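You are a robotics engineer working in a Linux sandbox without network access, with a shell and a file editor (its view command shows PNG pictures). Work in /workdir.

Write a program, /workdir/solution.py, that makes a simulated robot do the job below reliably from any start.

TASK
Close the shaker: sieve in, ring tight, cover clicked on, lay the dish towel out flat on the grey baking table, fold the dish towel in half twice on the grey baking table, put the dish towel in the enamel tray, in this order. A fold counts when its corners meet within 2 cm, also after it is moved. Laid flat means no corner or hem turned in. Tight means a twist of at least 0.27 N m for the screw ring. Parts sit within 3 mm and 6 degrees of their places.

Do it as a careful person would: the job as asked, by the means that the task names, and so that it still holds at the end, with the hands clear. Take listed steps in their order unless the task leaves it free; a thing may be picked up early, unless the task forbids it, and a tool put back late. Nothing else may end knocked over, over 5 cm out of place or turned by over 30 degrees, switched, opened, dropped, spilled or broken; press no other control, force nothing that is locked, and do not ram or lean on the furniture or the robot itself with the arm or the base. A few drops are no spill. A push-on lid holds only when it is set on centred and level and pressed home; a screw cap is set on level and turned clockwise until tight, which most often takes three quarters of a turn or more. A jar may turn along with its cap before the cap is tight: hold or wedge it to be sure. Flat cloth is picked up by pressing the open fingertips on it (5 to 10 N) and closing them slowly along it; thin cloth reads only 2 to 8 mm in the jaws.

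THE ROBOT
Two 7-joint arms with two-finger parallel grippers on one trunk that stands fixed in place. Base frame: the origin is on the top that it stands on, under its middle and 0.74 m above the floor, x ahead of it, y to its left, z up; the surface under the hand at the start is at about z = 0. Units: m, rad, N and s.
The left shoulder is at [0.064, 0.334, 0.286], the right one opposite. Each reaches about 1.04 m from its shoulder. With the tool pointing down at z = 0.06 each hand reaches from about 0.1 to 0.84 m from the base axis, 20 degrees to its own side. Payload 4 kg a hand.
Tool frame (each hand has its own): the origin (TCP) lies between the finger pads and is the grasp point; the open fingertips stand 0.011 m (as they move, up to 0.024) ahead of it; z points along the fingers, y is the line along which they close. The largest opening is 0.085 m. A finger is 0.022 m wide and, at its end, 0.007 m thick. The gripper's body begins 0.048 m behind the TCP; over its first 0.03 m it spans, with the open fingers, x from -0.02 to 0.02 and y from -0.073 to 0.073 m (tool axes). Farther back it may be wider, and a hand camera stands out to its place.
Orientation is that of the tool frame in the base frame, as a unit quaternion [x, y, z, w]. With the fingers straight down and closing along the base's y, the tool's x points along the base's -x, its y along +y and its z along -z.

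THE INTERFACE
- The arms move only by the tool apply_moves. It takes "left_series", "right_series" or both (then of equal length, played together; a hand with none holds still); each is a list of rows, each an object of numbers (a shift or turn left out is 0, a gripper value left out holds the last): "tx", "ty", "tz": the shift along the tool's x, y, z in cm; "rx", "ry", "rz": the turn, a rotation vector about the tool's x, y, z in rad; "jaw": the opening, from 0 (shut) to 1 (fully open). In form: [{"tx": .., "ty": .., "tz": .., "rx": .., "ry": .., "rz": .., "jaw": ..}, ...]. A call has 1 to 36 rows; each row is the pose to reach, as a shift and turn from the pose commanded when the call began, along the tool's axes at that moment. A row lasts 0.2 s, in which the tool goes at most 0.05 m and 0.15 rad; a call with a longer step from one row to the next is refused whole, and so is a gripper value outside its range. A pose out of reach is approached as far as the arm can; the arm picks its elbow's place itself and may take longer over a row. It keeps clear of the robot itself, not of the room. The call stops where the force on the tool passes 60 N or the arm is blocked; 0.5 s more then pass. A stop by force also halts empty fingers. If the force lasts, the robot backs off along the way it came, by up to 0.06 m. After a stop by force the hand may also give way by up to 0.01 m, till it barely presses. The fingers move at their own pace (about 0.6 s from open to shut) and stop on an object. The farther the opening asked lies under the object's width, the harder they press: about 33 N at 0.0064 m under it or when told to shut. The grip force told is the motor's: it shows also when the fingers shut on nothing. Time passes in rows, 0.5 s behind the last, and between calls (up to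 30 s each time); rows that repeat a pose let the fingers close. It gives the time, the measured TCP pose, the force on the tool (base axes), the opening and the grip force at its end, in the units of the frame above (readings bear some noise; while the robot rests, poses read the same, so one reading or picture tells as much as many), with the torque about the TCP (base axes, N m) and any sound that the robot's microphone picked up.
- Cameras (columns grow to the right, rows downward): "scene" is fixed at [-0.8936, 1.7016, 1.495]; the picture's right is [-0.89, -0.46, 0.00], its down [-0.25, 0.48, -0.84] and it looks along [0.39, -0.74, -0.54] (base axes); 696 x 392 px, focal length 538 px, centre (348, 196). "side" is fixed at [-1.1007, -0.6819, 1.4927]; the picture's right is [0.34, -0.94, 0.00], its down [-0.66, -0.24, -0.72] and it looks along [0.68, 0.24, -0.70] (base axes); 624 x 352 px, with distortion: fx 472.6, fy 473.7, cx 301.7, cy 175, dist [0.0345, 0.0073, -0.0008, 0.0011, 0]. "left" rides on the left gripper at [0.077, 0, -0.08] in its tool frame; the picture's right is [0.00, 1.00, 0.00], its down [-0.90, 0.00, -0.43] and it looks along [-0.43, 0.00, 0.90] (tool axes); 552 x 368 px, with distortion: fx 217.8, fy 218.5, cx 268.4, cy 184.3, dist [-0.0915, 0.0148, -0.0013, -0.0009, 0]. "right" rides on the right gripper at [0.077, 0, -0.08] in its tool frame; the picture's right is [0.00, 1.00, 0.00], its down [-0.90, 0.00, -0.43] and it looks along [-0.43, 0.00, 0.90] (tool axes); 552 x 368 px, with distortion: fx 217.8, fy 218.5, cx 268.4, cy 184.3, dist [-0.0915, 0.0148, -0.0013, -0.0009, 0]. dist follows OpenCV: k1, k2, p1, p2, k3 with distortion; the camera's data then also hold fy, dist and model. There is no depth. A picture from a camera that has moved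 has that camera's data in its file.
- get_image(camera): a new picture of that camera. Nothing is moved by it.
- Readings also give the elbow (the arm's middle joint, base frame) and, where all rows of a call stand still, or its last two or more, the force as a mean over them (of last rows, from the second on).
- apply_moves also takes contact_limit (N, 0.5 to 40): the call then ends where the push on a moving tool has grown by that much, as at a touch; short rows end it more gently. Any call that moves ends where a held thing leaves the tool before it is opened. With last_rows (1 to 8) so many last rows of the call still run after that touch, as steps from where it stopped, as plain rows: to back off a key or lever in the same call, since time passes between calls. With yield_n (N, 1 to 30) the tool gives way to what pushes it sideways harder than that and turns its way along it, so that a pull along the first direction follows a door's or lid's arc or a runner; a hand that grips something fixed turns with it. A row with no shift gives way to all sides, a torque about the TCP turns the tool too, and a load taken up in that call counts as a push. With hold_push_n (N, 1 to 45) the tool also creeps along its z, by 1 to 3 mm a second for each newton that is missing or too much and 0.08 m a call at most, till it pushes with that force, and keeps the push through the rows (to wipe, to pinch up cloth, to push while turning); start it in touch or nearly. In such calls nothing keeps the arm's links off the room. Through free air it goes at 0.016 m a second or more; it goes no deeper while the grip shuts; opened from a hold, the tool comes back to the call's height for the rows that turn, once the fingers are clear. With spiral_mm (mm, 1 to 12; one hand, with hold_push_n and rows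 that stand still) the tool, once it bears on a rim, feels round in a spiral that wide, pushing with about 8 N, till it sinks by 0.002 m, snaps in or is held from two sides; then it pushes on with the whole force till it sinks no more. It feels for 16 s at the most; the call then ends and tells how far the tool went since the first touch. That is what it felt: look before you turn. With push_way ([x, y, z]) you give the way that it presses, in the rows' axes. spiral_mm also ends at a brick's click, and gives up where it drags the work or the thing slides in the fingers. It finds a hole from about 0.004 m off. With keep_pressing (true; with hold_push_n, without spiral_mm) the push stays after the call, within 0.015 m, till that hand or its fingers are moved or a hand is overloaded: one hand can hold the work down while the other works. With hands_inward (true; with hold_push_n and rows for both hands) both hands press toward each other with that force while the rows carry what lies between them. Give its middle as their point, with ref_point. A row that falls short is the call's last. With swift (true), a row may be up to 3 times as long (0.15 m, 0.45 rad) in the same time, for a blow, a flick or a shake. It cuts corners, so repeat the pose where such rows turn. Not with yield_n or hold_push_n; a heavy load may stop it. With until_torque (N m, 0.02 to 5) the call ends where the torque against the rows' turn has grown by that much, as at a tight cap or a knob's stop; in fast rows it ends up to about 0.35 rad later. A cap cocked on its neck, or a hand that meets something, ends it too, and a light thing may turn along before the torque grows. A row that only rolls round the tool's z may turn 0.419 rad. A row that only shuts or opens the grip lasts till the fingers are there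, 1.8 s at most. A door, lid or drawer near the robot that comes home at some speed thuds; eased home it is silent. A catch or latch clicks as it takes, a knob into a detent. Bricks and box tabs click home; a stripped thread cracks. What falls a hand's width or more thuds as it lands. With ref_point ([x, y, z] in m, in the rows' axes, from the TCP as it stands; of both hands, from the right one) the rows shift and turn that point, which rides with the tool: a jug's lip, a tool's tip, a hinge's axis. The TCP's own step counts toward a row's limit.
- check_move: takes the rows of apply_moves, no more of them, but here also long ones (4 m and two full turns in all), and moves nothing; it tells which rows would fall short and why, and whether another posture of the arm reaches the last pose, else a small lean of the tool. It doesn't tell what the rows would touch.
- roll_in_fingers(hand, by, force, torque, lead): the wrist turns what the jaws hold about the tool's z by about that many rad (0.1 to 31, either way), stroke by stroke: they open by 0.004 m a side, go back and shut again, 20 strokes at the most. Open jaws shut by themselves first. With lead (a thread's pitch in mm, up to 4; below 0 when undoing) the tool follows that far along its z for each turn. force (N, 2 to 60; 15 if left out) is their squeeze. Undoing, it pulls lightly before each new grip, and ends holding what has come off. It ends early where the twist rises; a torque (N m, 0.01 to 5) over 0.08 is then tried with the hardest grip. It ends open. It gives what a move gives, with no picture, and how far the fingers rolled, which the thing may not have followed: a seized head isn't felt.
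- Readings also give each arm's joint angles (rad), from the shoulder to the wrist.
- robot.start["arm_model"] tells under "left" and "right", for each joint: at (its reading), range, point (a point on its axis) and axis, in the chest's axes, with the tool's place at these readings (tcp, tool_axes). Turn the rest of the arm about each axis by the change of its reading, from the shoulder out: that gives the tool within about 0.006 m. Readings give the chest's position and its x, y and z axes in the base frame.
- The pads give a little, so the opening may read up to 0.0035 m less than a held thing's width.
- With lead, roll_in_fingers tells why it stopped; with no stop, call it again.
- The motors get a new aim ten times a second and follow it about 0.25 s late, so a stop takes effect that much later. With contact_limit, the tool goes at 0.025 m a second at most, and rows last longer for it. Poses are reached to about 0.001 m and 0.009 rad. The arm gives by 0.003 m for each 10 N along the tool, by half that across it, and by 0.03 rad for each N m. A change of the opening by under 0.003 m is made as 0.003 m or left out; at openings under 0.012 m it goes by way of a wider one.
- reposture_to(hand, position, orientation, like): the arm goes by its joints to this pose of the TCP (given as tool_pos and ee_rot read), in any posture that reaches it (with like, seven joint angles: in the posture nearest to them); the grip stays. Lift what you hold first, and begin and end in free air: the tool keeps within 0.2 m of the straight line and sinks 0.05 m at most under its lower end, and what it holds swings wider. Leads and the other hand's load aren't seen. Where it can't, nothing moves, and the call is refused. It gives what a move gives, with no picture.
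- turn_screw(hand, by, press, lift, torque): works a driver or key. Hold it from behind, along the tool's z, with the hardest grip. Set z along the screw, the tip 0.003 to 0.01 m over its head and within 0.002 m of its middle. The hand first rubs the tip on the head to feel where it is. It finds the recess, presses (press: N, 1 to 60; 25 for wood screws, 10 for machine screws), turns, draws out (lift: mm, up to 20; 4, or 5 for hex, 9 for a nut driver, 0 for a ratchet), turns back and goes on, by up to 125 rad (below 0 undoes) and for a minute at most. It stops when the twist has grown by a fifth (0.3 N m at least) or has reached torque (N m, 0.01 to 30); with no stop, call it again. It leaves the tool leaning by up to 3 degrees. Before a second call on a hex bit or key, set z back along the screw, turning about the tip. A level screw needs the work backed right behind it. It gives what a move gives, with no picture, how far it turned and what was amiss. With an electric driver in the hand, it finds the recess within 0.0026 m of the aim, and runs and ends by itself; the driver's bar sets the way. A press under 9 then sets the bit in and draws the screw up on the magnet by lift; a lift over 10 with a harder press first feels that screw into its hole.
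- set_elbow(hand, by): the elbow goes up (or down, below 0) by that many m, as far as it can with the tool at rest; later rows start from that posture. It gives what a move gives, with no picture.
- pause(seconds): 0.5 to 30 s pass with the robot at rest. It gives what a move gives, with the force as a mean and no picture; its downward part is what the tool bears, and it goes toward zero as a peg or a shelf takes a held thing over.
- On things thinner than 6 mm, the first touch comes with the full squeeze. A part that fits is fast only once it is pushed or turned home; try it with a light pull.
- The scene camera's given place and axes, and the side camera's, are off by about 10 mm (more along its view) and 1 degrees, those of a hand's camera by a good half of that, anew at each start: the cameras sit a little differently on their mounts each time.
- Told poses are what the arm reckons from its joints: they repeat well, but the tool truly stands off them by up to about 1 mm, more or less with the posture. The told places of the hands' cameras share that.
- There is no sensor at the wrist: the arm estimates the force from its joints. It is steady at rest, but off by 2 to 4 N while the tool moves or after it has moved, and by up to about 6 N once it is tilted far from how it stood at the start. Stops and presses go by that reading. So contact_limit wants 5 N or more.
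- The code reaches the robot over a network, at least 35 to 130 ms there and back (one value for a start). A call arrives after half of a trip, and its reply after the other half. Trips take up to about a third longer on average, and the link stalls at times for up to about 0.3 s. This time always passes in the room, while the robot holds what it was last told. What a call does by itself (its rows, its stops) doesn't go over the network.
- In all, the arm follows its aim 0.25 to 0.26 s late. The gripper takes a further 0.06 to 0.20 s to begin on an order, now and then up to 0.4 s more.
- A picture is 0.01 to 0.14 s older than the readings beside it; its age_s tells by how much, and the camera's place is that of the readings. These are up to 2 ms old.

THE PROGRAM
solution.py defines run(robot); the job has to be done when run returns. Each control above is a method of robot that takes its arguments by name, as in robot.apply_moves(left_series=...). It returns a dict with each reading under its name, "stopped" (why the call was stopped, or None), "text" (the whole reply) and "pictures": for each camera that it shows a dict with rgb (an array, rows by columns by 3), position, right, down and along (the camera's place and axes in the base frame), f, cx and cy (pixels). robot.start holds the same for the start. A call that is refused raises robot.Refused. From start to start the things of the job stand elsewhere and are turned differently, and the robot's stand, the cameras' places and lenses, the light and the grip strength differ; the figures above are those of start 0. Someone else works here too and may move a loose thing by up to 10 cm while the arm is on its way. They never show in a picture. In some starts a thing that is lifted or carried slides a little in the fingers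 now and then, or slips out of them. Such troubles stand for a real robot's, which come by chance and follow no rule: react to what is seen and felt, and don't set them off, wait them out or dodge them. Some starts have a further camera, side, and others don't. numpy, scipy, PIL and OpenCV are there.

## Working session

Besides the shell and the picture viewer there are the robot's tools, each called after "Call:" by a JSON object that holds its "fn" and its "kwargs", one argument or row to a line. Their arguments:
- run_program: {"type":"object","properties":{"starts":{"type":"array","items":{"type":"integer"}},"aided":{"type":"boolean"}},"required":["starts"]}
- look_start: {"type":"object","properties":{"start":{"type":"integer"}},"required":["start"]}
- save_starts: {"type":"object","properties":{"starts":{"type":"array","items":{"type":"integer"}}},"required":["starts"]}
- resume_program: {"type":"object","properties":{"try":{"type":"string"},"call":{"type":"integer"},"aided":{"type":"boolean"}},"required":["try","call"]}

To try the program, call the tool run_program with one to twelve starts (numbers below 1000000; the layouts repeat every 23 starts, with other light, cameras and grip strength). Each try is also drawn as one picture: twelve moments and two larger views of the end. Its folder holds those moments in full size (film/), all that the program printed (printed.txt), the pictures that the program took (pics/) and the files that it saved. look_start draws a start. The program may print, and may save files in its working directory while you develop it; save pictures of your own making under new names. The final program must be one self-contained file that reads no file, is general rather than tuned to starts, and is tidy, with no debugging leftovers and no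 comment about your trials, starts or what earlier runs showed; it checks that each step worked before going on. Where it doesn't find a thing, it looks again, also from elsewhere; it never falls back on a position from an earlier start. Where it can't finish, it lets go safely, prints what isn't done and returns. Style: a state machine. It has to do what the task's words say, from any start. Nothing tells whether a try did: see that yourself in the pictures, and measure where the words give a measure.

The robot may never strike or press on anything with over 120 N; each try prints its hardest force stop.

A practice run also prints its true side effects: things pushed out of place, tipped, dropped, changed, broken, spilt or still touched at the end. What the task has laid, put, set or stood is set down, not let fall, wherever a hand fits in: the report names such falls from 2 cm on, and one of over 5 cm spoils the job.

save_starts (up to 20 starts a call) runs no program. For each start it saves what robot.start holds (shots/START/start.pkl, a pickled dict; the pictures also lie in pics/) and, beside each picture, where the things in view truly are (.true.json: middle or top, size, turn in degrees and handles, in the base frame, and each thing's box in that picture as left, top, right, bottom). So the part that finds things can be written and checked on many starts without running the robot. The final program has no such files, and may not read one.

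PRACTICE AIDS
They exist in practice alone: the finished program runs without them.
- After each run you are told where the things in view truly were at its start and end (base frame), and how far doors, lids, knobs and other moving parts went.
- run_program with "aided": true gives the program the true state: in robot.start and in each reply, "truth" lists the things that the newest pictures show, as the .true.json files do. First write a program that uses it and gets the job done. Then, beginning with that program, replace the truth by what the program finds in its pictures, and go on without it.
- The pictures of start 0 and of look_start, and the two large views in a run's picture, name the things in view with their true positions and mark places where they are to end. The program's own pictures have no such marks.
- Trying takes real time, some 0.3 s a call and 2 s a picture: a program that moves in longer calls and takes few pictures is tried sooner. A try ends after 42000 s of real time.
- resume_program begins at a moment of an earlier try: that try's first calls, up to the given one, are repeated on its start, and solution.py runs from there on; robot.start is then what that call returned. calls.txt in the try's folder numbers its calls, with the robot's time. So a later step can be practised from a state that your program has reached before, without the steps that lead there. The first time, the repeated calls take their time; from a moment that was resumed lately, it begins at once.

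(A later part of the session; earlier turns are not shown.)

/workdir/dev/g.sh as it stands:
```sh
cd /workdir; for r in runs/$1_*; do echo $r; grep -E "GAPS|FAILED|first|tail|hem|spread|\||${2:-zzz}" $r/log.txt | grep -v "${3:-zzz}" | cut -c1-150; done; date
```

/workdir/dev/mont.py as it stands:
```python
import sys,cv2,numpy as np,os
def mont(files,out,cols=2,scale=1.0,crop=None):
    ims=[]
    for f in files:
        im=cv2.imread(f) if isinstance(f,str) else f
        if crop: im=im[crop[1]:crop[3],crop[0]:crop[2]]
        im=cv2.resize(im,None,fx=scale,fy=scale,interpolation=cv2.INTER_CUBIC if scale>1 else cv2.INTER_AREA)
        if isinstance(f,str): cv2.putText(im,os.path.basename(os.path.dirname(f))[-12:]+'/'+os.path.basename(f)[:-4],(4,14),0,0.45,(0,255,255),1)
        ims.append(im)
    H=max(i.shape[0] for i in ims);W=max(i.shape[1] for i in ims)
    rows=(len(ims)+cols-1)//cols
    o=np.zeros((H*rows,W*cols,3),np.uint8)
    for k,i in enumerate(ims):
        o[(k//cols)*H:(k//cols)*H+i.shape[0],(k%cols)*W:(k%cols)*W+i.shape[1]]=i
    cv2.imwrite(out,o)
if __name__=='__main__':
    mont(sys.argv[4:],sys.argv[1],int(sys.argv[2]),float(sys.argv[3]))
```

Call:
{"fn": "run_program", "kwargs": {
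  "starts": [3,6],
  "aided": true
}}

```text
start 3: the program ran to its end; ended at 302 s after 178 calls; force stops 0; side effects: none; picture: runs/057_start3/film.png
truly, at the start (base frame, m): sieve top middle [0.226, 0.212, 0.022], turned 130.0 degrees; screw ring middle [0.041, 0.22, 0.02], turned -144.0 degrees; dust cover middle [0.112, 0.088, 0.019], turned 70.0 degrees; dish towel middle [0.156, -0.186, 0.025], its own corners [[0.227, -0.292, 0.001], [0.125, -0.169, 0.001], [0.03, -0.14, 0.003], [0.232, -0.243, 0.026]], 15% lying open; grey baking table top [0.33, -0.23, 0.0], turned 90.0 degrees; towel tray top [0.129, -0.594, 0.004], turned -90.0 degrees; enamel tray middle [0.129, -0.594, 0.014], turned -90.0 degrees
truly, at the end (base frame, m): sieve top middle [0.226, 0.212, 0.022], turned 130.0 degrees; screw ring middle [0.041, 0.22, 0.02], turned -144.0 degrees; dust cover middle [0.112, 0.088, 0.019], turned 70.0 degrees; dish towel middle [0.521, 0.01, 0.001], its own corners [[0.691, -0.236, 0.009], [0.684, 0.245, 0.008], [0.351, 0.258, 0.007], [0.371, -0.21, 0.001]], 99% lying open; grey baking table top [0.33, -0.23, 0.0], turned 90.0 degrees; towel tray top [0.129, -0.594, 0.004], turned -90.0 degrees; shaker can middle [0.195, 0.125, 0.055], turned -90.0 degrees; small drying board middle [0.135, 0.16, 0.006], turned -90.0 degrees
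spread: stopped in row 9 (left hand): the held thing left the tool; the commanded pose is now the measured one
smooth: a pose was out of reach
smooth: a pose was out of reach
letting go: a pose was out of reach
smooth: a pose was out of reach
smooth: a pose was out of reach
letting go: a pose was out of reach
smooth: a pose was out of reach
letting go: a pose was out of reach
smooth: a pose was out of reach
letting go: a pose was out of reach
smooth: a pose was out of reach
letting go: a pose was out of reach
smooth: a pose was out of reach
letting go: a pose was out of reach

start 6: the program ran to its end; ended at 325 s after 185 calls; force stops 0; side effects: none; picture: runs/057_start6/film.png
truly, at the start (base frame, m): sieve top middle [0.216, 0.207, 0.022], turned -63.0 degrees; screw ring middle [0.049, 0.214, 0.02], turned 28.0 degrees; dust cover middle [0.107, 0.112, 0.019], turned 44.0 degrees; dish towel middle [0.157, -0.206, 0.027], its own corners [[0.221, -0.309, 0.001], [0.12, -0.196, 0.001], [0.02, -0.173, 0.002], [0.231, -0.275, 0.044]], 15% lying open; grey baking table top [0.33, -0.23, 0.0], turned 90.0 degrees; towel tray top [0.133, -0.656, 0.004], turned -70.0 degrees; enamel tray middle [0.133, -0.656, 0.014], turned -70.0 degrees; shaker can middle [0.195, 0.125, 0.055], turned -90.0 degrees
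truly, at the end (base frame, m): sieve top middle [0.216, 0.207, 0.022], turned -63.0 degrees; screw ring middle [0.049, 0.214, 0.02], turned 28.0 degrees; dust cover middle [0.107, 0.112, 0.019], turned 44.0 degrees; dish towel middle [0.509, -0.013, 0.001], its own corners [[0.685, -0.251, 0.001], [0.67, 0.236, 0.008], [0.33, 0.225, 0.002], [0.389, -0.228, 0.001]], 98% lying open; grey baking table top [0.33, -0.23, 0.0], turned 90.0 degrees; towel tray top [0.133, -0.656, 0.004], turned -70.0 degrees
truly, parts that move: pink mailer right front ear turns from 90 (shut) to 0 (open) degrees: -0 at the start, -0 to -0 on the way, -0 at the end; pink mailer front wall turns from 90 (shut) to 0 (open) degrees: 0 at the start, 0 to 0 on the way, 0 at the end; pink mailer right outer wall turns from 90 (shut) to 0 (open) degrees: -0 at the start, -0 to -0 on the way, -0 at the end; pink mailer right inner wall turns from 90 (shut) to 0 (open) degrees: 0 at the start, 0 to 0 on the way, 0 at the end; pink mailer back wall turns from 90 (shut) to 0 (open) degrees: -0 at the start, -0 to -0 on the way, -0 at the end; pink mailer left front ear turns from 90 (shut) to 0 (open) degrees: -0 at the start, -0 to -0 on the way, -0 at the end; pink mailer left inner wall turns from 90 (shut) to 0 (open) degrees: 0 at the start, 0 to 0 on the way, 0 at the end; pink mailer left outer wall turns from 90 (shut) to 0 (open) degrees: 0 at the start, 0 to 0 on the way, 0 at the end
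untangle: the right hand does not hold the towel
inspect: the towel is not in view
untangle: the right hand would come too near the furniture
spread: the fingers did not get the right layers
```

```bash
cd /workdir && sh dev/g.sh 057 "STATE|RECT|TRAY|INSIDE"
```

```text
runs/057_start3
STATE turn to towel call 0 t 0.0
STATE untangle call 3 t 17.3
GAPS survey (227 -292 1) (125 -169 1) (30 -140 3) (232 -243 26) 01:159 32:227 03:55 12:99 02:248 13:132 0.15
first right [0.2767, -0.2423, 0.0] [0.2717, -0.2053, 0.0] [0.83, 0.5577, -0.0] 1.8817
GAPS shut (243 -283 2) (128 -168 1) (37 -149 4) (248 -230 15) 01:162 32:226 03:54 12:93 02:245 13:135 0.14
GAPS hang (480 273 506) (522 335 244) (423 389 177) (456 289 390) 01:272 32:237 03:119 12:131 02:353 13:166 0.09
GAPS survey (484 -468 1) (526 -68 1) (379 42 1) (499 -257 1) 01:402 32:322 03:211 12:183 02:520 13:190 0.33
tail [0.381, 0.042, 0.0] 1.5899 length 0.4503
GAPS shut (484 -468 1) (526 -68 1) (389 34 2) (499 -257 1) 01:402 32:311 03:211 12:170 02:510 13:190 0.34
GAPS hang (435 -298 43) (472 -399 300) (475 -304 600) (440 -387 173) 01:278 32:436 03:157 12:314 02:558 13:131 0.1
GAPS survey (465 -180 1) (446 63 15) (467 387 23) (402 -69 6) 01:244 32:460 03:127 12:324 02:567 13:139 0.38
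tail [0.467, -0.171, 0.0] 1.6547 length 0.5728
GAPS shut (468 -162 0) (446 62 12) (467 387 24) (402 -68 4) 01:225 32:460 03:114 12:325 02:549 13:137 0.38
GAPS shut (466 -148 1) (445 57 5) (467 386 23) (408 -81 3) 01:206 32:471 03:88 12:330 02:534 13:142 0.39
GAPS taut (306 -277 372) (284 -51 338) (305 277 370) (300 -184 385) 01:229 32:461 03:94 12:330 02:554 13:141 0.26
GAPS laid (634 -274 15) (601 -50 5) (633 275 11) (587 -194 22) 01:226 32:471 03:93 12:326 02:549 13:145 0.31
STATE inspect call 46 t 88.6
GAPS survey (605 -304 1) (599 -58 4) (630 267 1) (585 -201 3) 01:246 32:470 03:104 12:326 02:571 13:143 0.35
hem [0.688, -0.201, 0.0] [0.629, 0.265, 0.0] len 0.470 straight 0.54 bare 0.74 blunt 0.39 -> 0.40
STATE spread call 50 t 91.8
spread 1.0 {'left': -0.7834281019090819, 'right': -0.51018995772281}
GAPS shut (609 -303 1) (608 -58 4) (631 254 2) (609 -208 6) 01:245 32:462 03:95 12:312 02:557 13:150 0.35
    | stopped in row 9 (left hand): the held thing left the tool; the commanded pose is now the measured one
FAILED spread stopped in row 9 (left hand): the held thing left the tool; the commanded pose is now the measured one
STATE inspect call 63 t 114.0
GAPS survey (484 -334 11) (544 -101 4) (564 166 1) (456 -304 1) 01:240 32:482 03:42 12:267 02:506 13:221 0.29
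hem [0.448, -0.317, 0.0] [0.565, 0.164, 0.0] len 0.495 straight 0.72 bare 0.31 blunt 0.68 -> 0.16
hem [0.495, -0.332, 0.0] [0.565, 0.164, 0.0] len 0.501 straight 0.38 bare 0.00 blunt 0.54 -> -0.23
hem [0.546, -0.321, 0.0] [0.565, 0.164, 0.0] len 0.485 straight 0.18 bare 0.38 blunt 0.43 -> -0.09
hem [0.565, 0.164, 0.0] [0.417, -0.289, 0.0] len 0.477 straight 0.82 bare 1.00 blunt 0.27 -> 0.97
STATE spread call 66 t 119.0
spread -1.0 {'left': 0.31326830685479345, 'right': 0.6681506772852059}
GAPS shut (483 -336 9) (540 -100 4) (575 157 13) (455 -304 1) 01:242 32:476 03:43 12:259 02:501 13:221 0.29
    | stopped in row 8 (right hand): the force on the tool changed by as much as was asked; the commanded pose now lies on the row's line, as far alon
GAPS taut (712 -294 121) (736 179 47) (697 241 376) (722 -231 337) 01:479 32:474 03:225 12:337 02:592 13:502 0.17
GAPS laid (573 -292 12) (626 195 1) (326 238 20) (324 -224 1) 01:489 32:462 03:258 12:303 02:584 13:516 0.91
STATE inspect call 79 t 138.4
GAPS survey (571 -291 12) (626 195 1) (294 240 12) (298 -215 1) 01:489 32:455 03:283 12:335 02:598 13:525 0.96
RECT [[569, -290], [619, 196], [291, 240], [267, -234]] sides [489, 331, 475, 307] bulge 13 skew 42 blunt [5, 1, 2, 14]
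hem [0.287, -0.239, 0.0] [0.293, 0.238, 0.0] len 0.477 straight 0.74 bare 0.50 blunt 0.64 -> 0.27
hem [0.565, -0.286, 0.0] [0.62, 0.195, 0.0] len 0.484 straight 0.99 bare 1.00 blunt 0.07 -> 1.39
STATE spread call 82 t 141.2
spread 1.0 {'left': 0.12329474922273453, 'right': 0.246567230943727}
GAPS shut (563 -274 14) (618 181 1) (306 240 9) (293 -214 1) 01:458 32:454 03:276 12:317 02:574 13:511 0.96
    | stopped in row 8 (right hand): the force on the tool changed by as much as was asked; the commanded pose now lies on the row's line, as far alon
GAPS taut (283 -241 380) (285 231 366) (223 255 58) (293 -208 57) 01:472 32:468 03:324 12:315 02:594 13:536 0.13
GAPS laid (656 -239 25) (665 233 18) (351 257 7) (371 -210 1) 01:472 32:467 03:287 12:315 02:582 13:531 0.93
STATE inspect call 96 t 163.5
GAPS survey (691 -236 9) (684 245 8) (351 258 7) (371 -210 1) 01:481 32:468 03:321 12:333 02:599 13:552 0.99
RECT [[691, -232], [690, 251], [348, 260], [351, -224]] sides [483, 343, 484, 340] bulge 8 skew 16 blunt [5, 12, 4, 16]
STATE smooth call 100 t 170.2
    | left hand out of reach, approached as far as the arm can: row 3 (row 3: joint 7 at its end (1 is at the shoulder); short by 0.009 m and 0.0 rad)
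FAILED smooth a pose was out of reach
STATE inspect call 105 t 180.5
GAPS survey (691 -236 9) (684 245 8) (351 258 7) (371 -210 1) 01:481 32:468 03:321 12:333 02:599 13:552 0.99
RECT [[690, -232], [690, 251], [349, 259], [351, -223]] sides [483, 341, 481, 339] bulge 9 skew 15 blunt [4, 11, 2, 14]
STATE smooth call 109 t 187.0
    | left hand out of reach, approached as far as the arm can: row 3 (row 3: joint 7 at its end (1 is at the shoulder); short by 0.009 m and 0.0 rad)
FAILED smooth a pose was out of reach
    | left hand out of reach, approached as far as the arm can: row 2 (row 2: joint 7 at its end (1 is at the shoulder); short by 0.01 m and 0.0 rad)
FAILED letting go a pose was out of reach
STATE inspect call 115 t 197.1
GAPS survey (691 -236 9) (684 245 8) (351 258 7) (371 -210 1) 01:481 32:468 03:321 12:333 02:599 13:552 0.99
RECT [[691, -232], [689, 252], [349, 260], [351, -223]] sides [484, 340, 483, 340] bulge 9 skew 17 blunt [6, 11, 3, 14]
STATE smooth call 119 t 202.8
    | left hand out of reach, approached as far as the arm can: row 3 (row 3: joint 7 at its end (1 is at the shoulder); short by 0.01 m and 0.0 rad)
FAILED smooth a pose was out of reach
STATE inspect call 124 t 213.3
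GAPS survey (691 -236 9) (684 245 8) (351 258 7) (371 -210 1) 01:481 32:468 03:321 12:333 02:599 13:552 0.99
RECT [[691, -234], [690, 251], [348, 260], [352, -224]] sides [485, 342, 484, 340] bulge 7 skew 17 blunt [6, 10, 3, 15]
STATE smooth call 128 t 219.8
    | left hand out of reach, approached as far as the arm can: row 3 (row 3: joint 7 at its end (1 is at the shoulder); short by 0.012 m and 0.0 rad)
FAILED smooth a pose was out of reach
    | left hand out of reach, approached as far as the arm can: row 2 (row 2: joint 7 at its end (1 is at the shoulder); short by 0.01 m and 0.0 rad)
FAILED letting go a pose was out of reach
STATE inspect call 134 t 230.7
GAPS survey (691 -236 9) (684 245 8) (351 258 7) (371 -210 1) 01:481 32:468 03:321 12:333 02:599 13:552 0.99
RECT [[690, -232], [691, 252], [348, 260], [352, -224]] sides [484, 343, 484, 338] bulge 7 skew 14 blunt [5, 13, 4, 15]
STATE smooth call 138 t 236.4
    | left hand out of reach, approached as far as the arm can: row 3 (row 3: joint 7 at its end (1 is at the shoulder); short by 0.01 m and 0.0 rad)
FAILED smooth a pose was out of reach
    | left hand out of reach, approached as far as the arm can: row 2 (row 2: joint 7 at its end (1 is at the shoulder); short by 0.02 m and 0.0 rad)
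FAILED letting go a pose was out of reach
STATE inspect call 144 t 246.6
GAPS survey (691 -236 9) (684 245 8) (351 258 7) (371 -210 1) 01:481 32:468 03:321 12:333 02:599 13:552 0.99
RECT [[690, -232], [687, 251], [348, 260], [352, -223]] sides [483, 339, 483, 338] bulge 8 skew 18 blunt [4, 9, 3, 14]
STATE smooth call 148 t 253.8
    | left hand out of reach, approached as far as the arm can: row 3 (row 3: joint 7 at its end (1 is at the shoulder); short by 0.007 m and 0.0 rad)
FAILED smooth a pose was out of reach
    | left hand out of reach, approached as far as the arm can: row 2 (row 2: joint 7 at its end (1 is at the shoulder); short by 0.02 m and 0.0 rad)
FAILED letting go a pose was out of reach
STATE inspect call 154 t 263.6
GAPS survey (691 -236 9) (684 245 8) (351 258 7) (371 -210 1) 01:481 32:468 03:321 12:333 02:599 13:552 0.99
RECT [[690, -232], [690, 251], [348, 260], [352, -224]] sides [483, 342, 484, 338] bulge 8 skew 15 blunt [4, 12, 3, 15]
STATE smooth call 158 t 269.7
    | left hand out of reach, approached as far as the arm can: row 3 (row 3: joint 7 at its end (1 is at the shoulder); short by 0.011 m and 0.0 rad)
FAILED smooth a pose was out of reach
    | left hand out of reach, approached as far as the arm can: row 2 (row 2: joint 7 at its end (1 is at the shoulder); short by 0.02 m and 0.0 rad)
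FAILED letting go a pose was out of reach
STATE inspect call 164 t 279.8
GAPS survey (691 -236 9) (684 245 8) (351 258 7) (371 -210 1) 01:481 32:468 03:321 12:333 02:599 13:552 0.99
RECT [[691, -233], [689, 251], [348, 260], [352, -224]] sides [484, 341, 483, 340] bulge 8 skew 18 blunt [6, 11, 3, 15]
STATE smooth call 168 t 285.7
    | left hand out of reach, approached as far as the arm can: row 3 (row 3: joint 7 at its end (1 is at the shoulder); short by 0.01 m and 0.0 rad)
FAILED smooth a pose was out of reach
    | left hand out of reach, approached as far as the arm can: row 2 (row 2: joint 7 at its end (1 is at the shoulder); short by 0.02 m and 0.0 rad)
FAILED letting go a pose was out of reach
STATE inspect call 174 t 295.8
GAPS survey (691 -236 9) (684 245 8) (351 258 7) (371 -210 1) 01:481 32:468 03:321 12:333 02:599 13:552 0.99
RECT [[691, -233], [690, 251], [348, 260], [351, -223]] sides [484, 342, 482, 340] bulge 8 skew 18 blunt [6, 12, 3, 14]
STATE smooth call 178 t 301.9
runs/057_start6
STATE turn to towel call 0 t 0.0
STATE untangle call 3 t 16.9
GAPS survey (221 -309 1) (120 -196 1) (20 -173 2) (231 -275 44) 01:151 32:238 03:55 12:102 02:242 13:142 0.15
first right [0.2699, -0.2646, 0.0] [0.2289, -0.3046, 0.0] [-0.1571, -0.9876, -0.0] 1.5662
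GAPS shut (226 -296 1) (120 -196 1) (22 -174 5) (227 -286 2) 01:145 32:233 03:10 12:100 02:237 13:139 0.15
GAPS hang (217 -310 6) (120 -196 1) (22 -174 4) (227 -286 3) 01:149 32:233 03:26 12:100 02:237 13:139 0.15
FAILED untangle the right hand does not hold the towel
STATE inspect call 17 t 42.4
FAILED inspect the towel is not in view
STATE untangle call 21 t 46.8
GAPS survey (217 -310 6) (120 -196 1) (22 -174 4) (227 -286 3) 01:149 32:233 03:26 12:100 02:237 13:139 0.15
first right [0.2657, -0.2798, 0.0] [0.2627, -0.2958, 0.0] [0.8799, -0.4751, -0.0] 1.9052
GAPS shut (237 -323 9) (120 -196 1) (22 -174 4) (228 -288 5) 01:172 32:235 03:36 12:100 02:261 13:141 0.15
GAPS hang (472 312 622) (503 267 137) (395 284 20) (528 255 325) 01:488 32:333 03:307 12:160 02:607 13:190 0.1
GAPS survey (469 -366 29) (526 -113 1) (483 42 1) (472 -274 1) 01:260 32:316 03:96 12:160 02:409 13:169 0.31
tail [0.402, 0.047, 0.0] 1.7098 length 0.4513
GAPS shut (469 -366 29) (524 -118 1) (466 55 6) (472 -273 1) 01:255 32:328 03:97 12:182 02:421 13:163 0.3
GAPS hang (489 -390 106) (539 -326 392) (423 -316 555) (452 -310 174) 01:297 32:382 03:111 12:200 02:459 13:235 0.09
GAPS survey (453 -136 9) (559 179 1) (411 369 1) (483 -38 7) 01:332 32:413 03:102 12:240 02:506 13:230 0.36
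tail [0.447, -0.128, 0.0] 1.6864 length 0.5287
GAPS shut (443 -120 1) (559 179 1) (411 369 1) (481 -44 5) 01:320 32:418 03:85 12:240 02:490 13:236 0.35
    | stopped in row 12 (left hand): the force on the tool changed by as much as was asked; the commanded pose now lies on the row's line, as far alon
GAPS taut (304 -267 370) (310 111 202) (262 287 318) (303 -89 112) 01:413 32:430 03:313 12:216 02:558 13:219 0.15
GAPS laid (634 -268 16) (519 109 1) (574 270 7) (442 -102 1) 01:394 32:394 03:254 12:170 02:541 13:224 0.5
STATE inspect call 58 t 117.8
GAPS survey (624 -352 1) (537 49 1) (607 179 5) (445 -120 3) 01:410 32:340 03:293 12:147 02:531 13:192 0.53
hem [0.686, -0.284, 0.0] [0.695, 0.161, 0.0] len 0.445 straight -0.35 bare 0.99 blunt 0.89 -> -1.02
hem [0.686, -0.284, 0.0] [0.61, 0.175, 0.0] len 0.465 straight -0.57 bare 0.25 blunt 0.33 -> -0.92
STATE untangle call 62 t 121.2
GAPS shut (628 -347 0) (537 49 1) (607 179 5) (442 -131 3) 01:406 32:351 03:285 12:147 02:526 13:203 0.55
FAILED untangle the right hand would come too near the furniture
STATE inspect call 73 t 139.2
GAPS survey (629 -361 10) (537 49 1) (607 179 5) (442 -131 3) 01:420 32:351 03:296 12:147 02:540 13:203 0.56
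hem [0.416, -0.155, 0.0] [0.695, 0.161, 0.0] len 0.422 straight 0.65 bare 0.00 blunt 1.13 -> -0.90
hem [0.687, -0.289, 0.0] [0.695, 0.161, 0.0] len 0.450 straight -0.26 bare 1.00 blunt 1.11 -> -1.11
hem [0.687, -0.289, 0.0] [0.611, 0.176, 0.0] len 0.471 straight -0.69 bare 0.25 blunt 0.52 -> -1.20
STATE untangle call 77 t 143.8
GAPS shut (629 -361 10) (536 49 1) (620 168 2) (442 -131 3) 01:420 32:347 03:296 12:145 02:529 13:203 0.56
GAPS shut (633 -359 9) (536 57 1) (635 170 38) (442 -132 3) 01:427 32:360 03:296 12:154 02:529 13:211 0.58
GAPS hang (493 -360 64) (449 -306 296) (473 -267 602) (464 -320 187) 01:242 32:418 03:132 12:309 02:546 13:110 0.08
GAPS survey (448 -100 4) (450 120 4) (471 414 49) (414 10 7) 01:220 32:410 03:115 12:298 02:516 13:115 0.38
tail [0.457, -0.1, 0.0] 1.8877 length 0.5009
GAPS shut (463 -89 5) (449 120 4) (471 413 50) (414 10 7) 01:209 32:409 03:110 12:297 02:504 13:115 0.37
GAPS hang (474 302 602) (501 394 126) (474 252 5) (489 247 275) 01:485 32:270 03:331 12:188 02:599 13:209 0.1
GAPS survey (470 -386 28) (403 53 1) (491 170 16) (509 -197 1) 01:444 32:367 03:194 12:147 02:556 13:271 0.41
tail [0.49, 0.161, 0.0] 0.96 length 0.5612
GAPS shut (471 -386 28) (397 53 1) (500 157 35) (509 -195 1) 01:446 32:353 03:196 12:150 02:543 13:272 0.41
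GAPS taut (306 -279 375) (279 172 249) (309 302 394) (309 -90 123) 01:469 32:476 03:315 12:197 02:581 13:292 0.16
GAPS laid (632 -277 16) (519 172 1) (624 298 37) (455 -96 2) 01:463 32:430 03:253 12:167 02:575 13:275 0.45
STATE inspect call 119 t 218.1
GAPS survey (665 -283 19) (519 172 1) (644 303 25) (455 -96 2) 01:478 32:442 03:281 12:182 02:586 13:275 0.46
hem [0.426, -0.112, 0.0] [0.655, 0.301, 0.0] len 0.472 straight -0.02 bare 0.56 blunt 0.31 -> -0.15
hem [0.665, -0.283, 0.0] [0.664, 0.206, 0.0] len 0.489 straight 0.42 bare 1.00 blunt 0.54 -> 0.37
hem [0.665, -0.283, 0.0] [0.523, 0.168, 0.0] len 0.473 straight -0.67 bare 0.31 blunt 0.00 -> -0.62
STATE spread call 123 t 221.4
spread 1.0 {'left': 0.511138391371504, 'right': 0.011842652697209743}
GAPS shut (666 -272 19) (544 168 1) (649 302 16) (478 -96 1) 01:456 32:433 03:258 12:170 02:574 13:272 0.44
    | stopped in row 13 (left hand): the force on the tool changed by as much as was asked; the commanded pose now lies on the row's line, as far alon
GAPS taut (280 -259 381) (256 190 260) (272 314 203) (304 -151 84) 01:465 32:481 03:316 12:137 02:600 13:386 0.14
GAPS laid (652 -257 24) (567 189 9) (503 300 4) (458 -140 2) 01:454 32:442 03:227 12:128 02:576 13:346 0.65
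STATE inspect call 138 t 249.6
GAPS survey (672 -239 23) (564 195 6) (502 306 4) (458 -140 2) 01:447 32:448 03:236 12:127 02:571 13:351 0.71
hem [0.435, -0.159, 0.0] [0.683, 0.263, 0.0] len 0.489 straight 0.03 bare 0.00 blunt 0.71 -> -0.68
hem [0.435, -0.159, 0.0] [0.503, 0.302, 0.0] len 0.466 straight 0.80 bare 0.81 blunt 0.20 -> 0.87
hem [0.692, -0.24, 0.0] [0.683, 0.263, 0.0] len 0.503 straight 0.24 bare 0.42 blunt 0.51 -> -0.14
STATE spread call 142 t 255.7
spread -1.0 {'left': 0.15501066693536725, 'right': 0.060087977749818666}
GAPS shut (669 -229 22) (548 210 3) (509 293 9) (453 -143 0) 01:455 32:439 03:233 12:91 02:546 13:365 0.72
    | stopped in row 10 (left hand): the force on the tool changed by as much as was asked; the commanded pose now lies on the row's line, as far alon
GAPS taut (705 -276 89) (698 199 58) (694 237 374) (708 -227 354) 01:476 32:464 03:269 12:318 02:586 13:518 0.16
GAPS laid (616 -275 1) (636 210 1) (323 233 22) (324 -220 1) 01:485 32:453 03:297 12:314 02:586 13:531 0.95
STATE inspect call 155 t 276.7
GAPS survey (616 -274 1) (636 210 1) (297 237 7) (327 -226 1) 01:484 32:464 03:292 12:340 02:602 13:534 0.97
RECT [[613, -273], [634, 208], [296, 237], [300, -248]] sides [481, 340, 485, 314] bulge 18 skew 35 blunt [4, 3, 4, 9]
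hem [0.282, -0.185, 0.0] [0.296, 0.232, 0.0] len 0.417 straight 0.99 bare 1.00 blunt 0.73 -> 0.32
hem [0.309, -0.247, 0.0] [0.296, 0.232, 0.0] len 0.479 straight 0.92 bare 0.81 blunt 0.29 -> 0.97
hem [0.609, -0.27, 0.0] [0.631, 0.207, 0.0] len 0.478 straight 0.98 bare 1.00 blunt 0.00 -> 1.41
STATE spread call 158 t 279.3
spread 1.0 {'left': 0.08583422931865403, 'right': 0.09784013437126582}
    | left hand out of reach, approached as far as the arm can: row 4 (row 4: joint 7 at its end (1 is at the shoulder); short by 0.001 m and 0.017 ra
GAPS shut (611 -267 1) (631 206 1) (301 230 7) (334 -222 1) 01:473 32:453 03:280 12:330 02:585 13:520 0.97
FAILED spread the fingers did not get the right layers
STATE inspect call 167 t 293.1
GAPS survey (617 -275 1) (638 212 1) (301 231 7) (334 -222 1) 01:487 32:454 03:287 12:337 02:596 13:529 0.97
RECT [[616, -278], [643, 212], [300, 231], [305, -251]] sides [490, 343, 482, 312] bulge 18 skew 26 blunt [7, 9, 5, 13]
hem [0.287, -0.19, 0.0] [0.301, 0.226, 0.0] len 0.416 straight 0.98 bare 1.00 blunt 0.71 -> 0.34
hem [0.321, -0.25, 0.0] [0.301, 0.226, 0.0] len 0.476 straight 0.92 bare 0.70 blunt 0.57 -> 0.62
hem [0.611, -0.271, 0.0] [0.634, 0.209, 0.0] len 0.481 straight 0.98 bare 1.00 blunt 0.50 -> 0.93
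STATE spread call 171 t 298.9
spread 1.0 {'left': 0.023549173218514685, 'right': 0.12960075321587938}
GAPS shut (609 -261 1) (632 199 7) (311 225 6) (345 -227 1) 01:460 32:453 03:266 12:322 02:570 13:513 0.97
    | stopped in row 10 (right hand): the force on the tool changed by as much as was asked; the commanded pose now lies on the row's line, as far alo
GAPS taut (283 -237 368) (279 243 373) (273 236 37) (293 -245 68) 01:480 32:482 03:300 12:336 02:577 13:575 0.1
GAPS laid (660 -235 14) (655 242 16) (327 225 2) (389 -228 1) 01:477 32:457 03:271 12:328 02:568 13:540 0.95
STATE inspect call 185 t 324.7
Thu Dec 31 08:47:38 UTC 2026
```

```bash
cd /workdir && ls runs/057_start3/*.png | tr '\n' ' ' && cd runs/057_start3 && python3 ../../dev/mont.py ../../v/a.png 3 0.8 $(ls p0[0-6]*.png | grep -E "hang|taut|laid|map" | head -15)
```

```text
runs/057_start3/film.png runs/057_start3/p006r.png runs/057_start3/p008map.png runs/057_start3/p008r.png runs/057_start3/p012rshut.png runs/057_start3/p015lhang.png runs/057_start3/p017l.png runs/057_start3/p017map.png runs/057_start3/p021lshut.png runs/057_start3/p026rhang.png runs/057_start3/p028map.png runs/057_start3/p028r.png runs/057_start3/p032rshut.png runs/057_start3/p038rshut.png runs/057_start3/p041ltaut.png runs/057_start3/p043llaid.png runs/057_start3/p044rlaid.png runs/057_start3/p049l.png runs/057_start3/p050map.png runs/057_start3/p050r.png runs/057_start3/p055lshut.png runs/057_start3/p056rshut.png runs/057_start3/p065l.png runs/057_start3/p066map.png runs/057_start3/p066r.png runs/057_start3/p070lshut.png runs/057_start3/p071rshut.png runs/057_start3/p074ltaut.png runs/057_start3/p076llaid.png runs/057_start3/p077rlaid.png runs/057_start3/p081l.png runs/057_start3/p082map.png runs/057_start3/p082r.png runs/057_start3/p087lshut.png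 runs/057_start3/p088rshut.png runs/057_start3/p091ltaut.png runs/057_start3/p093llaid.png runs/057_start3/p094rlaid.png runs/057_start3/p099l.png runs/057_start3/p100map.png runs/057_start3/p100r.png runs/057_start3/p108l.png runs/057_start3/p109map.png runs/057_start3/p109r.png runs/057_start3/p118l.png runs/057_start3/p119map.png runs/057_start3/p119r.png runs/057_start3/p127l.png runs/057_start3/p128map.png runs/057_start3/p128r.png runs/057_start3/p137l.png runs/057_start3/p138map.png runs/057_start3/p138r.png runs/057_start3/p147l.png runs/057_start3/p148map.png runs/057_start3/p148r.png runs/057_start3/p157l.png runs/057_start3/p158map.png runs/057_start3/p158r.png runs/057_start3/p167l.png runs/057_start3/p168map.png runs/057_start3/p168r.png runs/057_start3/p177l.png runs/057_start3/p178map.png runs/057_start3/p178r.png 
```

View /workdir/v/a.png

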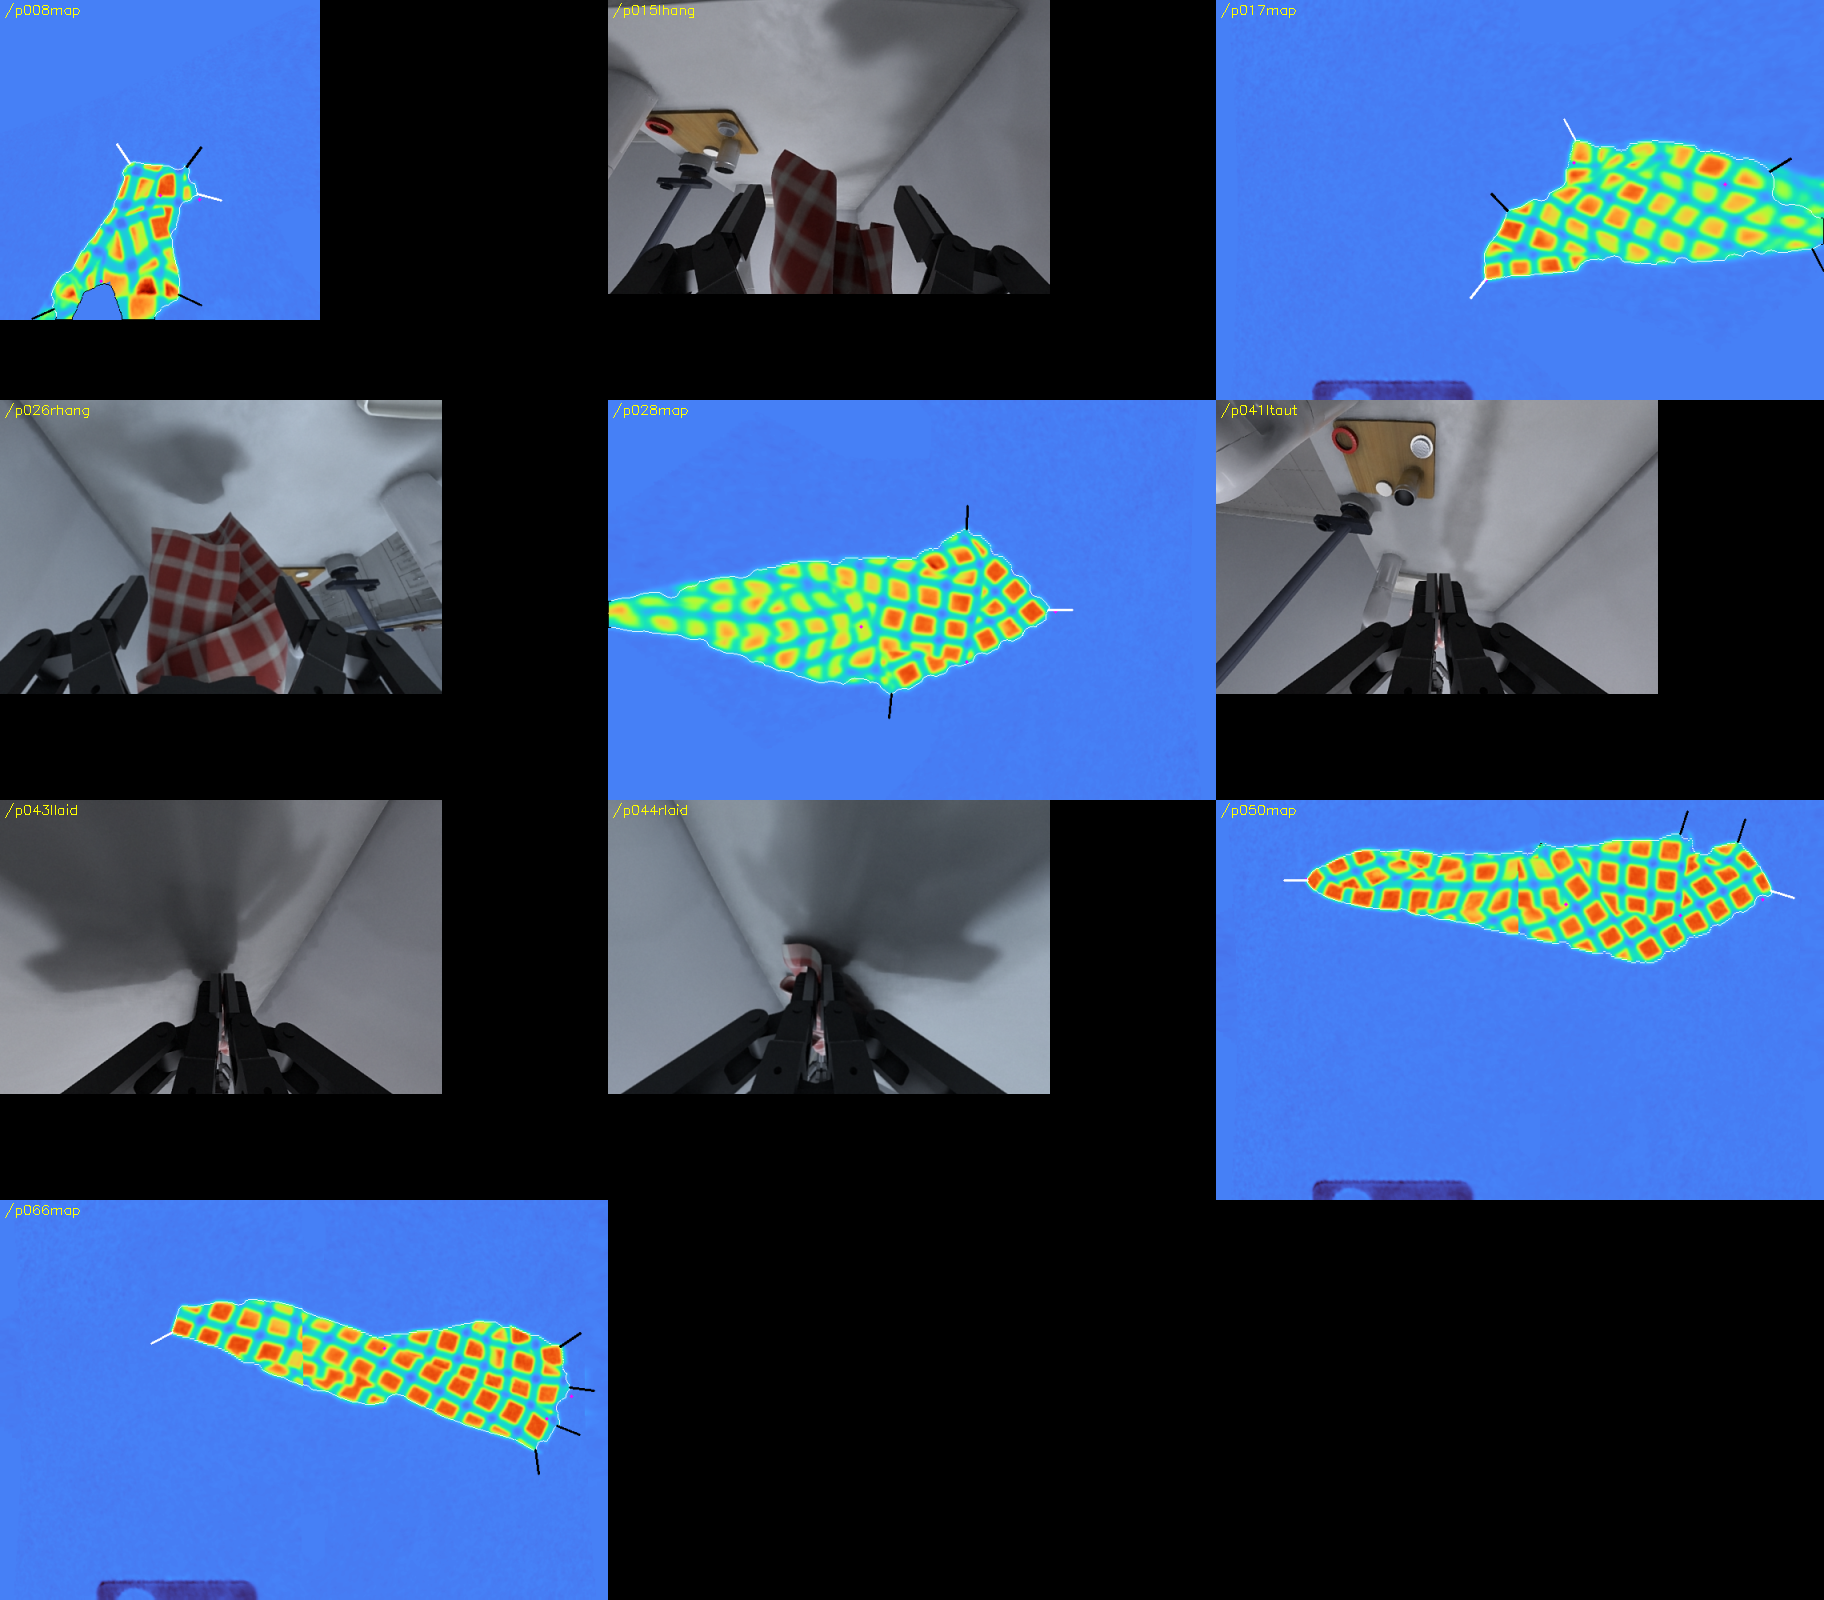

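```bash
cd /workdir && ls runs/056_start3 | head -30; ls runs/057_start6/*map.png | tr '\n' ' '; cd runs && python3 ../dev/mont.py ../v/a.png 3 0.6 057_start3/p082map.png 057_start3/p100map.png 057_start3/p100r.png 057_start6/p062map.png 057_start6/p123map.png 057_start6/p142map.png 057_start6/p158map.png 057_start6/p158r.png 057_start6/p171map.png
```

```text
calls.txt
film
film.png
log.txt
p001l.pkl
p001l.png
p002map.png
p002r.pkl
p002r.png
p007l.pkl
p007lshut.png
p008r.pkl
p008rshut.png
p011l.pkl
p011ltaut.png
p013l.pkl
p013lfoot.png
p014r.pkl
p014rfoot.png
p016l.pkl
p016llaid.png
p017r.pkl
p017rlaid.png
p022l.pkl
p022l.png
p023map.png
p023r.pkl
p023r.png
pics
printed.txt
runs/057_start6/p008map.png runs/057_start6/p026map.png runs/057_start6/p035map.png runs/057_start6/p046map.png runs/057_start6/p062map.png runs/057_start6/p077map.png runs/057_start6/p096map.png runs/057_start6/p107map.png runs/057_start6/p123map.png runs/057_start6/p142map.png runs/057_start6/p158map.png runs/057_start6/p171map.png 
```

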